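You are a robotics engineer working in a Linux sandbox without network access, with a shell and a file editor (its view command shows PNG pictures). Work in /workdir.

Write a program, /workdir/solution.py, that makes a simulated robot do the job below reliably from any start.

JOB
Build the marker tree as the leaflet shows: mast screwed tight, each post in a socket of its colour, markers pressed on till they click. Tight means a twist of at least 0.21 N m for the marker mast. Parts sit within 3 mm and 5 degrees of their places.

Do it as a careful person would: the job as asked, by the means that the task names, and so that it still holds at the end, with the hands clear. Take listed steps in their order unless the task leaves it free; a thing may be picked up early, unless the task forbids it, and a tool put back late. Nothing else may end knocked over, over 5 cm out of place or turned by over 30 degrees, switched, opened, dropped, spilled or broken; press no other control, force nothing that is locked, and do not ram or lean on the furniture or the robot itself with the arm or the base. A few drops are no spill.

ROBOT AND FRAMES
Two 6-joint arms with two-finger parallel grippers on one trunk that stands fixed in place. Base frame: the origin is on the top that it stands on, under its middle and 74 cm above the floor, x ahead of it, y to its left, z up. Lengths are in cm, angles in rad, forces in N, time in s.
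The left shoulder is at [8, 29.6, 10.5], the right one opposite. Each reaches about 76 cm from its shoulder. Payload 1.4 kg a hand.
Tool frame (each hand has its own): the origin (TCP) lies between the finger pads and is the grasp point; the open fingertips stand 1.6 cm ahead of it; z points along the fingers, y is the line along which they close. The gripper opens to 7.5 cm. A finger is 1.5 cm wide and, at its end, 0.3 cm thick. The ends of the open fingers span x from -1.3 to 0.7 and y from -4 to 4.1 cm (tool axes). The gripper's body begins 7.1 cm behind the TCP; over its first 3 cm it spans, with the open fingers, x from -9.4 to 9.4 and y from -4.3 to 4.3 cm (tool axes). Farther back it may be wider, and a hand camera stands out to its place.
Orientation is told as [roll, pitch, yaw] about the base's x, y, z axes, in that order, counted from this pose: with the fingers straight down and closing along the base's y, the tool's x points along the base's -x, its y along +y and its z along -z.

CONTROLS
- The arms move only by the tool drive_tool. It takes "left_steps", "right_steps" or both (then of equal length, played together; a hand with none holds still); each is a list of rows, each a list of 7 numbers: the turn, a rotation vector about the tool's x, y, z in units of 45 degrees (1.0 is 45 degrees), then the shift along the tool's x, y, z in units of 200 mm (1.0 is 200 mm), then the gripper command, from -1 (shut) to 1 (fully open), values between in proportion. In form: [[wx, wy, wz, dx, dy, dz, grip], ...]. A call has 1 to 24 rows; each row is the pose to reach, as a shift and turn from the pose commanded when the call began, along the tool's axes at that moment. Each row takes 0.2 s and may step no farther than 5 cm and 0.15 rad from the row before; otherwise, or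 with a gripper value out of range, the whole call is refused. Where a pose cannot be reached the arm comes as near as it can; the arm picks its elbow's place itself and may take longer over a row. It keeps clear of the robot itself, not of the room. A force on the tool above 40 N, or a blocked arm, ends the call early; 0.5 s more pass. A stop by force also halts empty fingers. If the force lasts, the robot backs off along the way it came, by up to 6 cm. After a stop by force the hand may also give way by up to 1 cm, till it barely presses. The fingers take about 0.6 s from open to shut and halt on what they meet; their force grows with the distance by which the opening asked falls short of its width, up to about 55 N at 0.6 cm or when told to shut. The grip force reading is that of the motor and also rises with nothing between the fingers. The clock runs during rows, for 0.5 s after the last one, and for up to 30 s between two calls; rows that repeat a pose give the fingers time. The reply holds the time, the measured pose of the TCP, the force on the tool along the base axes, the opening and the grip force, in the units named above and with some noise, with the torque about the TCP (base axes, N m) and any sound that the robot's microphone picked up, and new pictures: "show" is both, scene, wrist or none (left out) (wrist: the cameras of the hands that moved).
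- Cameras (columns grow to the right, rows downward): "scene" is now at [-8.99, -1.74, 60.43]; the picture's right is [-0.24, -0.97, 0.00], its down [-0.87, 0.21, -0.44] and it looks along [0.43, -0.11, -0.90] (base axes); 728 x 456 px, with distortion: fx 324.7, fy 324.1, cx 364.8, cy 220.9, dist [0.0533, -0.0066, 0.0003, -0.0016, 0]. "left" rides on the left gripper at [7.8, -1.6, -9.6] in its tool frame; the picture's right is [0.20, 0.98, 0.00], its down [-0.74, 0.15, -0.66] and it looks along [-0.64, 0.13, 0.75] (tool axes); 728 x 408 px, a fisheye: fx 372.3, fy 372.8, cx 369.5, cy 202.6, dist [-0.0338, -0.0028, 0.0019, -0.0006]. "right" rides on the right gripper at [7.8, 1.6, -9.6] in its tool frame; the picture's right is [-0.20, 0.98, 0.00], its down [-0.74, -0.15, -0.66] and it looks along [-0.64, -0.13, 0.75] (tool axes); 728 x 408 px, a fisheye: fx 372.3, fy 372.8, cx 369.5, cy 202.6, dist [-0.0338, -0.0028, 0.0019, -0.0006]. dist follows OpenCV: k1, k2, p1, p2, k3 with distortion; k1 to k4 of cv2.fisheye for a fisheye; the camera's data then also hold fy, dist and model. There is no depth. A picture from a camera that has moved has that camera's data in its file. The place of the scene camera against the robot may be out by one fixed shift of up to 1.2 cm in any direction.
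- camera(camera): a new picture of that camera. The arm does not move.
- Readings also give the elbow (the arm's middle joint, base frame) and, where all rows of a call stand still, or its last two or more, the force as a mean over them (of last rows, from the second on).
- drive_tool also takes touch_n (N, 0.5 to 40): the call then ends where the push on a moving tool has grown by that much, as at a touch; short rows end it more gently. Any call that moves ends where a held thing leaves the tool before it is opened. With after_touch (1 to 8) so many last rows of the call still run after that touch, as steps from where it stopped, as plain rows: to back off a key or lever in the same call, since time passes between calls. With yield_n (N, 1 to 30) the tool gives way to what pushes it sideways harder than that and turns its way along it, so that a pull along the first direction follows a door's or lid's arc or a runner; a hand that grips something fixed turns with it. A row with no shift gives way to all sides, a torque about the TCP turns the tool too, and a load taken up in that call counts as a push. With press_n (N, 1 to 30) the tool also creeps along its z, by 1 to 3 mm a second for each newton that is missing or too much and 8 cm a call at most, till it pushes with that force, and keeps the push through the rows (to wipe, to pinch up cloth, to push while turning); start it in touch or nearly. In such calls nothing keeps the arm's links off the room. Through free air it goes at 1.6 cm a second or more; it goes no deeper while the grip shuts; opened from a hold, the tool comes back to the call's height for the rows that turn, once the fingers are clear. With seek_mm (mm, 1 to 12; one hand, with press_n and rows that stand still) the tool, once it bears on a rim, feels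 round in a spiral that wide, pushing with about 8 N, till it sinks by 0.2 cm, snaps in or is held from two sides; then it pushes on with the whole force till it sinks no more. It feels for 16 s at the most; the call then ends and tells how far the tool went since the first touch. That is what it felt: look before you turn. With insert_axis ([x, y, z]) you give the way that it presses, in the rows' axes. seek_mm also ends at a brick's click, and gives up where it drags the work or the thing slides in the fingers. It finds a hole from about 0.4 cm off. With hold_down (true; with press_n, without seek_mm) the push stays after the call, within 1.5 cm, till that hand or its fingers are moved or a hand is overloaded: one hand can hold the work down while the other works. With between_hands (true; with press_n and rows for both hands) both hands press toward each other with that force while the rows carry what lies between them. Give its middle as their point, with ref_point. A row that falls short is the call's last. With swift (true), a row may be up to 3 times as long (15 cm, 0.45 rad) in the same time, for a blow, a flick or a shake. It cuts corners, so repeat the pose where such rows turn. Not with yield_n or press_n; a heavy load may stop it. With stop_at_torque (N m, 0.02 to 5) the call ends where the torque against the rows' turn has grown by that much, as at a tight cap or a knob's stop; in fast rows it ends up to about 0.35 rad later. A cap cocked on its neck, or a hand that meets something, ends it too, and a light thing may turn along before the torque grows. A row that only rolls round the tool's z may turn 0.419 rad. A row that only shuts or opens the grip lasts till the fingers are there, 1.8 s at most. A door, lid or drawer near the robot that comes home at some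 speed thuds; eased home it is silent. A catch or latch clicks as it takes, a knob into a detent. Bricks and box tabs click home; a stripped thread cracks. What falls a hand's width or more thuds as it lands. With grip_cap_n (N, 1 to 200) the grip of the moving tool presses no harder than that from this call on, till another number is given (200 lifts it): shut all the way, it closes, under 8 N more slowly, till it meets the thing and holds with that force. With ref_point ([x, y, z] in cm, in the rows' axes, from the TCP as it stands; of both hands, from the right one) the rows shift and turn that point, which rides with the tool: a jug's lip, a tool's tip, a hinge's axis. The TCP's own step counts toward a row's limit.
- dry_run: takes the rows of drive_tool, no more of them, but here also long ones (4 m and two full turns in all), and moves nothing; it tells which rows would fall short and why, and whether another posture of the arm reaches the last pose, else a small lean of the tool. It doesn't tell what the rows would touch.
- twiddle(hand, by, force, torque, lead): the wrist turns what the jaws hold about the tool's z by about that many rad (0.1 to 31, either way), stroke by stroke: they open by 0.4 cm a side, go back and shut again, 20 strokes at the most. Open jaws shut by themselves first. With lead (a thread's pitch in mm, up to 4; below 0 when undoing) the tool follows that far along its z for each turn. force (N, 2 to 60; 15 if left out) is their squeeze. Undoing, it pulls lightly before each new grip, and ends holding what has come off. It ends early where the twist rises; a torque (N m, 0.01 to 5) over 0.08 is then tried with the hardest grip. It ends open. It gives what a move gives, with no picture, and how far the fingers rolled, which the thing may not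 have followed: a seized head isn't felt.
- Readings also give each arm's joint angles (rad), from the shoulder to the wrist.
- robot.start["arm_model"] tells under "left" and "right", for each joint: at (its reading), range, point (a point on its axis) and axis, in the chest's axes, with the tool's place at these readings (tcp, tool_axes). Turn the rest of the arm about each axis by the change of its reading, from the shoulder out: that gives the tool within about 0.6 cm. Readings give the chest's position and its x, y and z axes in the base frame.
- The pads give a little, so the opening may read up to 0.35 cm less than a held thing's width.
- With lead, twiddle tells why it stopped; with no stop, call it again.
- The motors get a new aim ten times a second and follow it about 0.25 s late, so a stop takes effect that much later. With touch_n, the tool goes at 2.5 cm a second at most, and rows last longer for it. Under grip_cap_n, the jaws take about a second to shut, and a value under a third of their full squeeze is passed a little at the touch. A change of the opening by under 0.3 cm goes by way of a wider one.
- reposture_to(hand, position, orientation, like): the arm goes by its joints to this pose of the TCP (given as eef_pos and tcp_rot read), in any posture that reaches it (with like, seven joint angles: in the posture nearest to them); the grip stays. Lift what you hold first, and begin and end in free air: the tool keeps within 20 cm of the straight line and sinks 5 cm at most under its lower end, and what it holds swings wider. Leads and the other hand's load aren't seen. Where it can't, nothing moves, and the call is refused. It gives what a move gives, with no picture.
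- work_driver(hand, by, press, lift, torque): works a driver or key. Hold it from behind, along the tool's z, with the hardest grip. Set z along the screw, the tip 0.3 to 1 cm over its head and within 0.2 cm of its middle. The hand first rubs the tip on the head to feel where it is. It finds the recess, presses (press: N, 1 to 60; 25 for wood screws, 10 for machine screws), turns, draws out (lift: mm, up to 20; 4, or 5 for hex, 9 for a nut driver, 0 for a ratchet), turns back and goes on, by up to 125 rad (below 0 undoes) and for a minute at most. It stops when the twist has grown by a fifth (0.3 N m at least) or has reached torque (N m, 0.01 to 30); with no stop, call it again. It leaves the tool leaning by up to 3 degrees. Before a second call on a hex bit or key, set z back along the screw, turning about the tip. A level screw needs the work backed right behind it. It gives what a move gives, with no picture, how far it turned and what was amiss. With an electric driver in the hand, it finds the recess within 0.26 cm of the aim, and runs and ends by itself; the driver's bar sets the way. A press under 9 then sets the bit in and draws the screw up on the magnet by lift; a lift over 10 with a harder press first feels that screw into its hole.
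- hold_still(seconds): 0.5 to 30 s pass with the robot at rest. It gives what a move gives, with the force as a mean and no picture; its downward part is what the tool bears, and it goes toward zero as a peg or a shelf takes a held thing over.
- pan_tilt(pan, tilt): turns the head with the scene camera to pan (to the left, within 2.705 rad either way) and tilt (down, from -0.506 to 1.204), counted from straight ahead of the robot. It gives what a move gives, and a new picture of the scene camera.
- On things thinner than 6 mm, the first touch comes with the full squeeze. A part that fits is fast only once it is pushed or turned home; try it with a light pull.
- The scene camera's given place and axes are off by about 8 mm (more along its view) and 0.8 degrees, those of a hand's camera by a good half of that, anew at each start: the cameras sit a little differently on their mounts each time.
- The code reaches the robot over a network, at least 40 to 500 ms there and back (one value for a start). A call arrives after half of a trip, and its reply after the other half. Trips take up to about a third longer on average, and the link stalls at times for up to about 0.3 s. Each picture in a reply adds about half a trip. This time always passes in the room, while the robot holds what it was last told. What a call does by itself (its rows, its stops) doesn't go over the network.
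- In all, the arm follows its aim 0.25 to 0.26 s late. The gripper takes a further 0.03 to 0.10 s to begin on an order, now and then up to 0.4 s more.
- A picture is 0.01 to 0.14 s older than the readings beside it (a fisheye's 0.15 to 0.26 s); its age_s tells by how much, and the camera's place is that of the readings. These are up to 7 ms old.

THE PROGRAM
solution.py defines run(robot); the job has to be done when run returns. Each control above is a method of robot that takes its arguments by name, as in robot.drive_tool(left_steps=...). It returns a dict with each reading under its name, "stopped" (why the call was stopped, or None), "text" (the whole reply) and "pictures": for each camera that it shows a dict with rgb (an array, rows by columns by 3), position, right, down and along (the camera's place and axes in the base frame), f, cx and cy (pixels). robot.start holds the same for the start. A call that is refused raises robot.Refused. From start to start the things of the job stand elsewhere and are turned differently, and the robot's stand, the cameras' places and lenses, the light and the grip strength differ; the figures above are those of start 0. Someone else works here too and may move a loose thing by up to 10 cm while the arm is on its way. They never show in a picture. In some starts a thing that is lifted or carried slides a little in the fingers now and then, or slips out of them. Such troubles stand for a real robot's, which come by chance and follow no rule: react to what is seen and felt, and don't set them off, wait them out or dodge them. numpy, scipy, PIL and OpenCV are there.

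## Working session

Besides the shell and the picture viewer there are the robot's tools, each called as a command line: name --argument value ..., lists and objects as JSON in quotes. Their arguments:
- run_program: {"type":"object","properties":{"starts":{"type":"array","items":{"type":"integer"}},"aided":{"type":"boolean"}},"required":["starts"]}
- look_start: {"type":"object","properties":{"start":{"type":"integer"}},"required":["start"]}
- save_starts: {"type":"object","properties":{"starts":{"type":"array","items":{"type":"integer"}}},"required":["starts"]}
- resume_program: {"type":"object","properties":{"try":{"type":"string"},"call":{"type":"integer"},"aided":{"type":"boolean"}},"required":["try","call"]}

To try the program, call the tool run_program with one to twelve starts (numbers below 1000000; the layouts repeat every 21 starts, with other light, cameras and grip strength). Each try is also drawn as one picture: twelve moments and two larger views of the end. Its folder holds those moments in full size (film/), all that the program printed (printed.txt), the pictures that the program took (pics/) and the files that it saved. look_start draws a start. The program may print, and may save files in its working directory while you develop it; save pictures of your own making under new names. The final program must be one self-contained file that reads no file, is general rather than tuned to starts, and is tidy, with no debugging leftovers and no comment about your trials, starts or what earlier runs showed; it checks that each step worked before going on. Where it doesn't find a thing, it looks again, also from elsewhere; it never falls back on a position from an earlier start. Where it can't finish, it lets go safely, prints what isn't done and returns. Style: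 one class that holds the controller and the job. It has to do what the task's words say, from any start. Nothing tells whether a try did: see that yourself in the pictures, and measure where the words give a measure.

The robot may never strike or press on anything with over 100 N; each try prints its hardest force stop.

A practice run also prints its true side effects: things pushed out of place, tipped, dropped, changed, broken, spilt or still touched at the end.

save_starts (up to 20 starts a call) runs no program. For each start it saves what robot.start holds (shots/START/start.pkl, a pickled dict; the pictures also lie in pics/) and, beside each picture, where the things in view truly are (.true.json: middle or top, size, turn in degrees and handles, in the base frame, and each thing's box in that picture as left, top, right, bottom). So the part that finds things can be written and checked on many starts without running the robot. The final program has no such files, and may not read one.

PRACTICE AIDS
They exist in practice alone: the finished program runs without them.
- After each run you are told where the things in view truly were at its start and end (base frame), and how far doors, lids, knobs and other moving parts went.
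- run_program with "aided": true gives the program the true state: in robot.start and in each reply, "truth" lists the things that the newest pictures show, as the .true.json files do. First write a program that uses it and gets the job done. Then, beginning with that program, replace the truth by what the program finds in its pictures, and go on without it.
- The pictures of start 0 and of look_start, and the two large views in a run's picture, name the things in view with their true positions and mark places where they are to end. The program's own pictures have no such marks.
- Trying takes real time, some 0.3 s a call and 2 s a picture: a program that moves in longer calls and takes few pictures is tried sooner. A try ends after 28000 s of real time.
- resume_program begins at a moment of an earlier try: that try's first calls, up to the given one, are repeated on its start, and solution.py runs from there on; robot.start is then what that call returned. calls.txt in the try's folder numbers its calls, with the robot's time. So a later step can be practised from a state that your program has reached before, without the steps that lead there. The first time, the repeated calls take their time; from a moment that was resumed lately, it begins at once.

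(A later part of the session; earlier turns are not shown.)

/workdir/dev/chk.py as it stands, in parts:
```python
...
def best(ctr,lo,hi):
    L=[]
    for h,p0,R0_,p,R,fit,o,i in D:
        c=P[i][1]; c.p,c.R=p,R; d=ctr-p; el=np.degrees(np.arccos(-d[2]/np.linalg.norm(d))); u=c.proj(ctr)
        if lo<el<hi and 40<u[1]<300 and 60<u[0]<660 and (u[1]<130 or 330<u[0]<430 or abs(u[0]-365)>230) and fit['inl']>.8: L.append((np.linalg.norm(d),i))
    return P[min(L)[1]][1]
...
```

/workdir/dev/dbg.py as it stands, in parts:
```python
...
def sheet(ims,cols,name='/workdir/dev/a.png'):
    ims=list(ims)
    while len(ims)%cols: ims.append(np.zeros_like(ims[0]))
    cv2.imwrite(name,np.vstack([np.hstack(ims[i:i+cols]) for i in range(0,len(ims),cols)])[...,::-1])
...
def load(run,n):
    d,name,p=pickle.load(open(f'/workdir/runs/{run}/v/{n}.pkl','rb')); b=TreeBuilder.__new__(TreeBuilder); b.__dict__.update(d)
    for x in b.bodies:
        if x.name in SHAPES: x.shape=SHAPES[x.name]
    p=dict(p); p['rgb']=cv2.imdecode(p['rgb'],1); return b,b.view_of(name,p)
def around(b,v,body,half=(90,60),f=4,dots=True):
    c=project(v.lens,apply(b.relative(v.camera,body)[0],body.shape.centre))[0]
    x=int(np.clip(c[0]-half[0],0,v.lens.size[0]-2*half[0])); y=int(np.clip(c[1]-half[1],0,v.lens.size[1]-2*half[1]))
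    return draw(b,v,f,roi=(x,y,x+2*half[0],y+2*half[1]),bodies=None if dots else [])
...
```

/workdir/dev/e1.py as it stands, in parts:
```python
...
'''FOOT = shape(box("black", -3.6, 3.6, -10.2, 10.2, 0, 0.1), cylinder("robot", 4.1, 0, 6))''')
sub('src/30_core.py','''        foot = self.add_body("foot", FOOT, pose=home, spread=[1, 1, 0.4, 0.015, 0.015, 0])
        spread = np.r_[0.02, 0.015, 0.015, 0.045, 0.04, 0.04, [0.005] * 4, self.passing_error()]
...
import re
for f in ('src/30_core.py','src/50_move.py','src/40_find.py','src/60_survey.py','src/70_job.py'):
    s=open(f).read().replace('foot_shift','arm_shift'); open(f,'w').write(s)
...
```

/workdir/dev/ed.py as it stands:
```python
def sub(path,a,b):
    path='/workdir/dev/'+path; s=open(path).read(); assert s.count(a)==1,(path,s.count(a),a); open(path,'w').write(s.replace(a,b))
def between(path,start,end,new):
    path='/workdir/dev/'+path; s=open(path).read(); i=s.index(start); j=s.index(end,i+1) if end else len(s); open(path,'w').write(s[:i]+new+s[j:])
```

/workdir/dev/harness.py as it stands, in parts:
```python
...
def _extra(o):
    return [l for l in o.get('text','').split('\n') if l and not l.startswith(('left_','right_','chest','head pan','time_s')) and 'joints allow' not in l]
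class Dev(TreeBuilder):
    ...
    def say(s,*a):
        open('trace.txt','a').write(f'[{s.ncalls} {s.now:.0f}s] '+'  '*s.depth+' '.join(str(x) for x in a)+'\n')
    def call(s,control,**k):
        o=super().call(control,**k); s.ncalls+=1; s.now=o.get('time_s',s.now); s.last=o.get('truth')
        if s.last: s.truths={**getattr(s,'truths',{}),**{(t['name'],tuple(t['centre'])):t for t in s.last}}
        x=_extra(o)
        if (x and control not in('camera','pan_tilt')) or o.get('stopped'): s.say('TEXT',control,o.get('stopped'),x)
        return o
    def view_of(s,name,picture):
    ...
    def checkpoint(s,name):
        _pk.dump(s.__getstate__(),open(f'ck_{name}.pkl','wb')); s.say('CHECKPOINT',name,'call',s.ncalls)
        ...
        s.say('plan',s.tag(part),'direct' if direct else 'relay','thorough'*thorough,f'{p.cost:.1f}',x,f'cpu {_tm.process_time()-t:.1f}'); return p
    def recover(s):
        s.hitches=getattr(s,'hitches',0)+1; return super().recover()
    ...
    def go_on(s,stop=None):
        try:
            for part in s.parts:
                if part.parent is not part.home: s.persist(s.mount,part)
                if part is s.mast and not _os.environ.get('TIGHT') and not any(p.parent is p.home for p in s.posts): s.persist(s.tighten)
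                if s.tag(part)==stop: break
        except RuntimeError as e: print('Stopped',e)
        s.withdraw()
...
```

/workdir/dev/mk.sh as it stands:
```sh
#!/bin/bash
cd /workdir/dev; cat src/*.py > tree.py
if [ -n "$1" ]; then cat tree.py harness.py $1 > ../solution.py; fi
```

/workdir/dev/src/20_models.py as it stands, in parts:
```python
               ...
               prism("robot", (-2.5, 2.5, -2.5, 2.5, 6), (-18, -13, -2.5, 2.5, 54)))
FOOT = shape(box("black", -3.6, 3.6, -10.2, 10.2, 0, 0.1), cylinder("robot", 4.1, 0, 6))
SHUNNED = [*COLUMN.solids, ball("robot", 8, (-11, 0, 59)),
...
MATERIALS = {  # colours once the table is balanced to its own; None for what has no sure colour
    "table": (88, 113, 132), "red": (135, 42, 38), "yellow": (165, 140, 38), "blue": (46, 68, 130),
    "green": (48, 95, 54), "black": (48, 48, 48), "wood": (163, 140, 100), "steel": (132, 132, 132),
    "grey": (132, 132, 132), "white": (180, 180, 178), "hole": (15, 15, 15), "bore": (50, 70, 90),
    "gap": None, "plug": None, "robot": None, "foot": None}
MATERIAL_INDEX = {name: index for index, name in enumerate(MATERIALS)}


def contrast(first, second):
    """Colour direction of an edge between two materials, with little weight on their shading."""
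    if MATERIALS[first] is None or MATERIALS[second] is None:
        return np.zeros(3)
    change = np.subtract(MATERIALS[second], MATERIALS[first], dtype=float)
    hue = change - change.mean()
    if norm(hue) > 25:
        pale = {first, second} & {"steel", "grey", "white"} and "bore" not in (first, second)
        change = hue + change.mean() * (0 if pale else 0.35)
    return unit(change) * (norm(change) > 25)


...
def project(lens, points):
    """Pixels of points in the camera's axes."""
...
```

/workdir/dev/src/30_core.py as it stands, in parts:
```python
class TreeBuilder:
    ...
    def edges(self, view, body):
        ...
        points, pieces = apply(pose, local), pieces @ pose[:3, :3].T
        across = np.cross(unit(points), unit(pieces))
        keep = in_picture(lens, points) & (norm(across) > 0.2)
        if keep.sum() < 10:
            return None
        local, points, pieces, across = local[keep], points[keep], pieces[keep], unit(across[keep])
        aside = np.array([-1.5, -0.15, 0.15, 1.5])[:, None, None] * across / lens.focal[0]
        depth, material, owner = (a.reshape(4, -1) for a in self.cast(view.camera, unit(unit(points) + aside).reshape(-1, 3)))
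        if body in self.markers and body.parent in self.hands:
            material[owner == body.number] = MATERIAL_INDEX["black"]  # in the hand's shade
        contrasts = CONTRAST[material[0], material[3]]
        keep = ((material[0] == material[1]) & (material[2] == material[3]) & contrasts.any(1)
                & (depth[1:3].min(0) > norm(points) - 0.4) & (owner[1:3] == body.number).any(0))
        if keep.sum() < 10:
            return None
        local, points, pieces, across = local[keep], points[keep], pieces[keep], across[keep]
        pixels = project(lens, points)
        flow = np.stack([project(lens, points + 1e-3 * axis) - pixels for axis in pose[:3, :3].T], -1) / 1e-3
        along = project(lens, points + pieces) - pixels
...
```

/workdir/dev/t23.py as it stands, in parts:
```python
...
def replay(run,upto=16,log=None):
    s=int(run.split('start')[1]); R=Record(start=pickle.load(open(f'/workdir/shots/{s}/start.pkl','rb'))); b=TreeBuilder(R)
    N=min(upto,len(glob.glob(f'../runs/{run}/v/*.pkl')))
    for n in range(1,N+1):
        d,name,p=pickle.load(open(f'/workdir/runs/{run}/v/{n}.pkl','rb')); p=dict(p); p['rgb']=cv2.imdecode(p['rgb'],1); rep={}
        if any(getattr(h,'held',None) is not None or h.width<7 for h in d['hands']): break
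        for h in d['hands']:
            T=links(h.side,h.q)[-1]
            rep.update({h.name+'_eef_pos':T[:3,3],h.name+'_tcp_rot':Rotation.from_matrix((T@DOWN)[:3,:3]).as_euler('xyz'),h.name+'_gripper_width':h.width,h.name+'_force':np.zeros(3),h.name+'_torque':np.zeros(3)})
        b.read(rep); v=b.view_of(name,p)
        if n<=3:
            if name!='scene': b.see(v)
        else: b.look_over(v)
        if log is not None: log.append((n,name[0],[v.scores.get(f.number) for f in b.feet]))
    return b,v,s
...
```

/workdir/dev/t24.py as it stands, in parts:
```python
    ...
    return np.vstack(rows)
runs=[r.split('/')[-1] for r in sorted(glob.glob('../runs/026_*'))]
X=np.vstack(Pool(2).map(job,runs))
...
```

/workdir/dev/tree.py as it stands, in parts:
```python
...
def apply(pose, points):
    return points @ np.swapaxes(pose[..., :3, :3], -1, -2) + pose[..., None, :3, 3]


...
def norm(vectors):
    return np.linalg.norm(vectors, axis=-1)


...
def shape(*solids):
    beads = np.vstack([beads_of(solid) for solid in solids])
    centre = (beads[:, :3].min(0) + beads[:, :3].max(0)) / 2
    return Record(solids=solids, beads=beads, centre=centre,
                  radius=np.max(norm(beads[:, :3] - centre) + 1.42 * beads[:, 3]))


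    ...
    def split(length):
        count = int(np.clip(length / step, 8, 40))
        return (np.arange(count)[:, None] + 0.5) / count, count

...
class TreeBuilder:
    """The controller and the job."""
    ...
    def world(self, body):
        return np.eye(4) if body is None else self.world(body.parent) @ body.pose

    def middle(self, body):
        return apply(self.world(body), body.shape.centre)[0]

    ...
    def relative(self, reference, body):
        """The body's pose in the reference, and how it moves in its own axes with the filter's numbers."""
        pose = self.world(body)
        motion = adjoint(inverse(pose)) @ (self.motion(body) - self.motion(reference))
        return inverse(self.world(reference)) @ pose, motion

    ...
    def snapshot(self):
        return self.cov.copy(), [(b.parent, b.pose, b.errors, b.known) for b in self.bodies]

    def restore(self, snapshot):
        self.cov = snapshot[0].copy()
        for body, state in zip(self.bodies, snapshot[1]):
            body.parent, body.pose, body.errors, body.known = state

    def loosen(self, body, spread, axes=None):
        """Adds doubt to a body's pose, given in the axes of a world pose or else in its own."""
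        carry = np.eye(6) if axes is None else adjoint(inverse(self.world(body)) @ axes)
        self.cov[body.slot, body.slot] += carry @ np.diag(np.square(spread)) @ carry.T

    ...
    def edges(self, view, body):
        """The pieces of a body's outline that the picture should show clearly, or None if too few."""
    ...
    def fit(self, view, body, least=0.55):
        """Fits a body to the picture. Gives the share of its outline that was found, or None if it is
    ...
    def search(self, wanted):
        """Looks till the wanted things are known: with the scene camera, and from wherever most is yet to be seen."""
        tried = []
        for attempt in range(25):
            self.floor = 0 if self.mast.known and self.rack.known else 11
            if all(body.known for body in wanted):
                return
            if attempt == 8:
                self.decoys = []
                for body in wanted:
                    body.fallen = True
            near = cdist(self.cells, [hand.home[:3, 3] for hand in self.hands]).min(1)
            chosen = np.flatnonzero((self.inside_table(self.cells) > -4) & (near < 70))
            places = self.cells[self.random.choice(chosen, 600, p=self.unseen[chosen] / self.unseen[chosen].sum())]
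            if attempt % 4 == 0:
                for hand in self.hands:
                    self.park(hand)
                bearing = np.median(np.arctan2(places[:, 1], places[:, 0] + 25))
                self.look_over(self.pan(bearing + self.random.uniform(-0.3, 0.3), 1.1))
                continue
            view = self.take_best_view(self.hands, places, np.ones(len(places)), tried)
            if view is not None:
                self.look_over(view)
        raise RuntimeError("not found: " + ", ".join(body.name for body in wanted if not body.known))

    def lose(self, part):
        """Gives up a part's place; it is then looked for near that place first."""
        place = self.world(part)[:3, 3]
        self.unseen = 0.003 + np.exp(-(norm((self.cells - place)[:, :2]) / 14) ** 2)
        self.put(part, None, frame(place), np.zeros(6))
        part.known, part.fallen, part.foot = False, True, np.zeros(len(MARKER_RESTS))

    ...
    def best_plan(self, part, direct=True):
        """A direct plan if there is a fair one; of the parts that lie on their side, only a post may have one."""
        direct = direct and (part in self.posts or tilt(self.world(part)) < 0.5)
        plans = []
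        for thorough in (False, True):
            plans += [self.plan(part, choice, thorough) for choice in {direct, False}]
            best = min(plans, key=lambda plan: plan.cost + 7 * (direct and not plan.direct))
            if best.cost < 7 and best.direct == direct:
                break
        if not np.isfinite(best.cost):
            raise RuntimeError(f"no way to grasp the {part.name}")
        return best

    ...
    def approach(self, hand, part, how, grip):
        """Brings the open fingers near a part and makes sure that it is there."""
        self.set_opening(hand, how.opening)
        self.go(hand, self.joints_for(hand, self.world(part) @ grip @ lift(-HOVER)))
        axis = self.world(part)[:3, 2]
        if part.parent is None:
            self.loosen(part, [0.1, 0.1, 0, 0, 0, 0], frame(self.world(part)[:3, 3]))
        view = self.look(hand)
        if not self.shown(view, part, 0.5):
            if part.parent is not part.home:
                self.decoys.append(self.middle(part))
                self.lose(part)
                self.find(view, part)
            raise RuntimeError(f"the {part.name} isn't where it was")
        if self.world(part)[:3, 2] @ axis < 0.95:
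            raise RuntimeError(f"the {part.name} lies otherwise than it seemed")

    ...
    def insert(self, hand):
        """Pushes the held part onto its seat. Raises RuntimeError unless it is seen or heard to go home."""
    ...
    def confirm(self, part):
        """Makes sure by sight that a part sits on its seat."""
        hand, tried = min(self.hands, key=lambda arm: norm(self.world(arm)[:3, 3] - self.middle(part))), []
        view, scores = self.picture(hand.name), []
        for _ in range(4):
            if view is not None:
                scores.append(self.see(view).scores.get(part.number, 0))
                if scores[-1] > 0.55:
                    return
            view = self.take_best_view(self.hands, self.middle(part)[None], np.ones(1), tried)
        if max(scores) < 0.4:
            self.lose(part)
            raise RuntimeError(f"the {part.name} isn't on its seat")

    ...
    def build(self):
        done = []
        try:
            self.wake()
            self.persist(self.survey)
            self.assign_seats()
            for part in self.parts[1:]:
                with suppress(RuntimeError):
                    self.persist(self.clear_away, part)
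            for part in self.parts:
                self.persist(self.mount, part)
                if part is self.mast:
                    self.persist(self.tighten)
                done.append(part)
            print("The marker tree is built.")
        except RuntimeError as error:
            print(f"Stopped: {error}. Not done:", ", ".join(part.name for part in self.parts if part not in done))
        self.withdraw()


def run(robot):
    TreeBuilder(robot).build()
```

```bash
cd /workdir/dev; sed -i 's/box("black", -3.6, 3.6, -10.2, 10.2, 0, 0.1)/box("black", -3.55, 3.55, -10.05, 10.05, 0, 0.1)/' src/20_models.py; ./mk.sh; cat src_026/*.py > tree_026.py; cat > t25.py <<'E'
# held markers: old and new outline
from dbg import *
import glob,tree_026
from multiprocessing import Pool
def job(run):
    out=[]
    for n in range(17,len(glob.glob(f'../runs/{run}/v/*.pkl'))+1):
        d,name,p=pickle.load(open(f'/workdir/runs/{run}/v/{n}.pkl','rb'))
        h=[h for h in d['hands'] if h.name==name and h.held is not None and 'marker' in h.held.name]
        if not h: continue
        b,v=load(run,n); h=v.camera.parent; m=h.held; b.fit(v,h.fingers,.7); row=[]
        b.loosen(m,[.1,.05,.1,0,0,0],b.world(h)); snap=b.snapshot()
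        for E in (tree_026.TreeBuilder.edges,TreeBuilder.edges):
            b.edges=E.__get__(b); s=b.fit(v,m,.3) or 0; e=b.edges(v,m); c=apply(b.relative(v.camera,m)[0],m.shape.solids[0].centre)[0]
            row+=[s,0 if e is None else len(e.pixels),*project(v.lens,c),norm(c)]; b.restore(snap)
        out.append([int(run.split('start')[1]),n,*row])
    return out
runs=[r.split('/')[-1] for r in sorted(glob.glob('../runs/026_*'))]
X=np.array([x for r in Pool(2).imap(job,runs) for x in r]); np.set_printoptions(precision=2)
print(len(X)); q=[0,5,20,50,80,95,100]
print('old',np.percentile(X[:,2],q),np.percentile(X[:,3],q)); print('new',np.percentile(X[:,7],q),np.percentile(X[:,8],q))
D=X[:,9:12]-X[:,4:7]
for k in range(3): print(np.percentile(D[:,k],q))
print(X[np.argsort(X[:,7])[:6]])
E
OMP_NUM_THREADS=1 python t25.py
```

```text
238
old [0.   0.57 0.75 0.84 0.94 1.   1.  ] [ 0. 16. 18. 19. 23. 27. 30.]
new [0.25 0.84 0.92 0.96 1.   1.   1.  ] [10.   19.85 24.   28.   33.6  36.   39.  ]
[-2.27 -0.66 -0.18  0.01  0.23  0.53  2.43]
[-1.62 -0.96 -0.63 -0.37 -0.    0.38  1.25]
[-0.03 -0.02 -0.01 -0.01  0.    0.01  0.03]
[[  0.    98.     0.96  27.   369.2  181.48  13.17   0.25  24.   368.87 182.73  13.17]
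 [  3.   120.     1.    29.   383.07 164.55  13.1    0.48  23.   383.31 164.16  13.08]
 [ 20.    93.     0.84  30.   385.93 190.66  13.07   0.54  26.   385.07 190.85  13.06]
 [  3.    91.     0.96  23.   382.   169.12  13.05   0.58  25.   382.33 167.99  13.03]
 [ 16.   100.     0.92  26.   378.17 184.83  13.47   0.67  24.   377.24 184.31  13.45]
 [  1.   123.     0.78  23.   371.29 195.75  13.73   0.67  14.   371.3  194.76  13.7 ]]
```

```bash
cd /workdir/dev; rm -f a.png; cat > t26.py <<'E'
from dbg import *
ims=[]
for run,n in (('026_start0',98),('026_start3',120),('026_start20',93),('026_start3',91)):
    b,v=load(run,n); h=v.camera.parent; m=h.held; b.fit(v,h.fingers,.7); b.fit(v,m,.2)
    ims+=[around(b,v,m,(50,50),4,d) for d in (False,True)]
sheet(ims,4)
E
OMP_NUM_THREADS=1 python t26.py
```

```text
(no output)
```

View /workdir/dev/a.png

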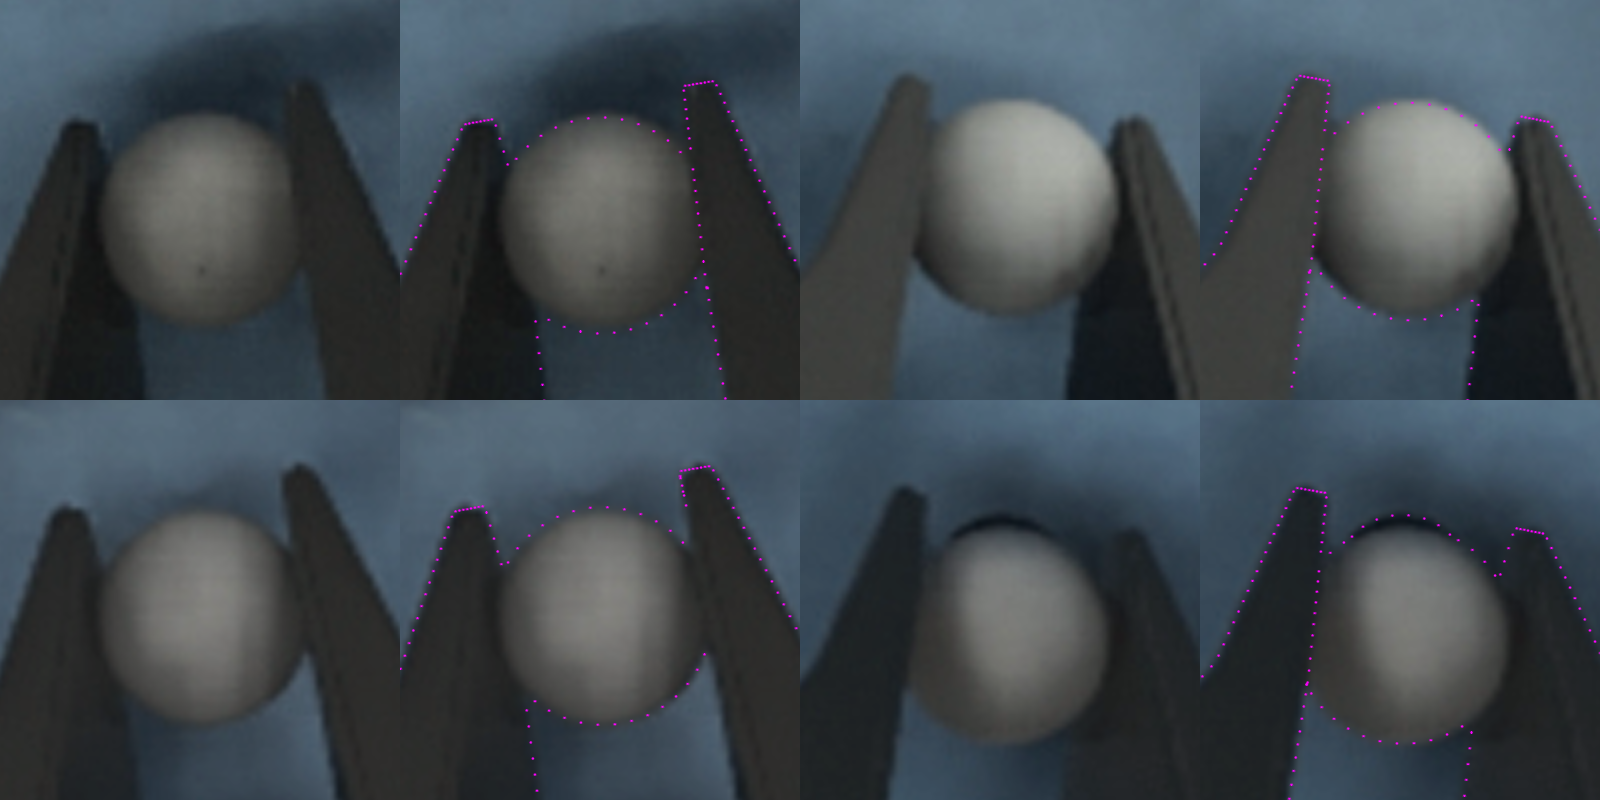

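```bash
cd /workdir/dev; cat > e3.py <<'E'
from ed import *
sub('src/30_core.py','''        if body in self.markers and body.parent in self.hands:
            material[owner == body.number] = MATERIAL_INDEX["black"]  # in the hand's shade
''','''        if body.parent in self.hands:
            for free, held in IN_HAND.items():
                material[(owner == body.number) & (material == MATERIAL_INDEX[free])] = MATERIAL_INDEX[held]
''')
sub('src/20_models.py','''"bore": (50, 70, 90),
    "gap"''','''"bore": (50, 70, 90),
    "shaded": (60, 60, 60), "gap"''')
sub('src/20_models.py','''{"steel", "grey", "white"}''','''{"steel", "grey", "white", "shaded"}''')
sub('src/20_models.py','''MATERIAL_INDEX = {name: index for index, name in enumerate(MATERIALS)}
''','''MATERIAL_INDEX = {name: index for index, name in enumerate(MATERIALS)}
IN_HAND = {"grey": "shaded", "foot": "black"}  # what a marker's materials look like when it is held
''')
E
python e3.py; ./mk.sh; sed -i 's/"gap": None, "plug"/"shaded": None, "gap": None, "plug"/' tree_026.py; OMP_NUM_THREADS=1 python t25.py
```

```text
238
old [0.   0.57 0.75 0.84 0.94 1.   1.  ] [ 0. 16. 18. 19. 23. 27. 30.]
new [0.5  0.8  0.88 0.94 1.   1.   1.  ] [10.   18.85 23.   26.   32.   34.15 37.  ]
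[-2.35 -0.49 -0.18 -0.    0.2   0.58  2.29]
[-1.69 -0.84 -0.63 -0.36  0.04  0.37  1.21]
[-0.03 -0.02 -0.02 -0.01  0.    0.01  0.01]
[[  3.    99.     0.33  18.   370.96 175.38  12.6    0.5   37.   371.1  173.69  12.62]
 [  1.   123.     0.78  23.   371.29 195.75  13.73   0.57  13.   371.22 194.73  13.7 ]
 [  3.   100.     0.47  18.   370.43 174.25  12.62   0.61  37.   371.   173.8   12.61]
 [  8.    98.     0.62  26.   357.01 180.65  14.01   0.65  23.   356.93 180.64  14.01]
 [  0.   100.     0.86  22.   369.06 181.86  13.17   0.7   23.   368.97 181.25  13.16]
 [  1.   122.     1.    22.   371.24 195.89  13.72   0.7   11.   371.26 195.67  13.72]]
```

```bash
cd /workdir/dev; cat > e4.py <<'E'
from ed import *
sub('src/60_survey.py','''        for attempt in range(25):''','''        for attempt in range(60):''')
sub('src/60_survey.py','''            if attempt == 8:
                self.decoys = []
''','''            if attempt % 12 == 8:
                self.decoys, self.unseen = [], np.sqrt(self.unseen + 0.01)
''')
sub('src/60_survey.py','raise RuntimeError("not found: "','raise LookupError("not found: "')
sub('src/70_job.py','''        if not np.isfinite(best.cost):
            raise RuntimeError(f"no way''','''        if not np.isfinite(best.cost):
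            self.confirm(part)
            raise RuntimeError(f"no way''')
sub('src/70_job.py','''        """Makes sure by sight that a part sits on its seat."""''','''        """Makes sure by sight that a part is where it is taken to be."""''')
sub('src/70_job.py','''            self.lose(part)
            raise RuntimeError(f"the {part.name} isn't on its seat")''','''            self.decoys.append(self.middle(part))
            self.lose(part)
            raise RuntimeError(f"the {part.name} isn't where it should be")''')
sub('src/70_job.py','''        except RuntimeError as error:
            print(f"Stopped''','''        except (RuntimeError, LookupError) as error:
            print(f"Stopped''')
sub('harness.py','''        x=_extra(o)
''','''        x=_extra(o)
        if s.now>getattr(s,'cap',2700): s.cap=1e9; raise LookupError('dev time cap')
''')
sub('harness.py','''    def recover(s):''','''    drop=None; carrying=False
    def carry(s,hand):
        s.carrying=True
        try: return super().carry(hand)
        finally: s.carrying=False
    def play(s,hand,postures,**k):
        if s.carrying and hand.held is not None and hand.held.name==s.drop and len(postures)>6:
            s.drop=None; cut=int(len(postures)*np.random.default_rng(len(postures)).uniform(.25,.9)); super().play(hand,postures[:cut])
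            hand.opening=hand.width+1.5; super().play(hand,[hand.command]*2); hand.opening=0; super().play(hand,[hand.command]*3)
            raise RuntimeError(f'DEV DROP of {hand.held.name} at {s.middle(hand.held)}')
        return super().play(hand,postures,**k)
    def recover(s):''')
sub('harness.py',"except RuntimeError as e: print('Stopped',e)","except (RuntimeError,LookupError) as e: print('Stopped',e)")
E
python e4.py; cat > x12.py <<'E'
def layout_of(robot):
    import json
    def key(T): return {(t['name'],round(t['centre'][0]),round(t['centre'][1])) for t in T}
    K=key(robot.start['truth'])
    return max(range(21),key=lambda n:len(K&key(json.load(open(f'/workdir/shots/{n}/pics/000_scene.true.json'))['things'])))
DROPS={2:'red post',5:'small marker',11:'mast',12:'blue post',13:'yellow post',14:'collar',15:'small marker',18:'large marker',19:'mast',9:'blue post',7:'yellow post'}
def run(robot):
    d=Dev(robot)
    try: n=layout_of(robot); d.drop=DROPS.get(n); print('layout',n,d.drop)
    except Exception as e: print('no layout',e,_os.getcwd())
    try: d.build()
    except Exception: _tb.print_exc(); d.say(_tb.format_exc()); d.checkpoint('crash')
E
./mk.sh x12.py; ls ../shots; python - <<'E'
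import pickle,sys
sys.path.insert(0,'/workdir'); import solution as S, json
from types import SimpleNamespace as R
st=pickle.load(open('/workdir/shots/12/start.pkl','rb')); st['truth']=json.load(open('/workdir/shots/12/pics/000_scene.true.json'))['things']
print(S.layout_of(R(start=st))); d=S.Dev(R(start=st)); print([ (b.number,b.name) for b in d.bodies])
E
grep -n "look(.*,\|LookupError" tree.py; rm -rf /workdir/__pycache__; df -h /workdir | tail -1; du -sh ../runs
```

```text
0
1
10
11
12
13
14
15
16
17
18
19
2
20
3
4
5
6
7
8
9
12
[(0, 'column'), (1, 'head'), (2, 'scene'), (3, 'origin'), (4, 'left'), (5, 'foot'), (6, 'fingers'), (7, 'left'), (8, 'origin'), (9, 'right'), (10, 'foot'), (11, 'fingers'), (12, 'right'), (13, 'base'), (14, 'rack'), (15, 'leaflet'), (16, 'block'), (17, 'spider'), (18, 'collar'), (19, 'mast'), (20, 'large marker'), (21, 'red post'), (22, 'blue post'), (23, 'yellow post'), (24, 'red post'), (25, 'blue post'), (26, 'yellow post'), (27, 'small marker'), (28, 'small marker'), (29, 'small marker'), (30, 'small marker'), (31, 'small marker'), (32, 'small marker')]
1319:    def look(self, hand):
1464:        raise LookupError("not found: " + ", ".join(body.name for body in wanted if not body.known))
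1576:        if not self.shown(self.look(hand), part, 0.4) or self.world(part)[:3, 2] @ axis < 0.95:
1979:        except (RuntimeError, LookupError) as error:
/dev/vda        252G  5.0G   77G   7% /
3.5G	../runs
```

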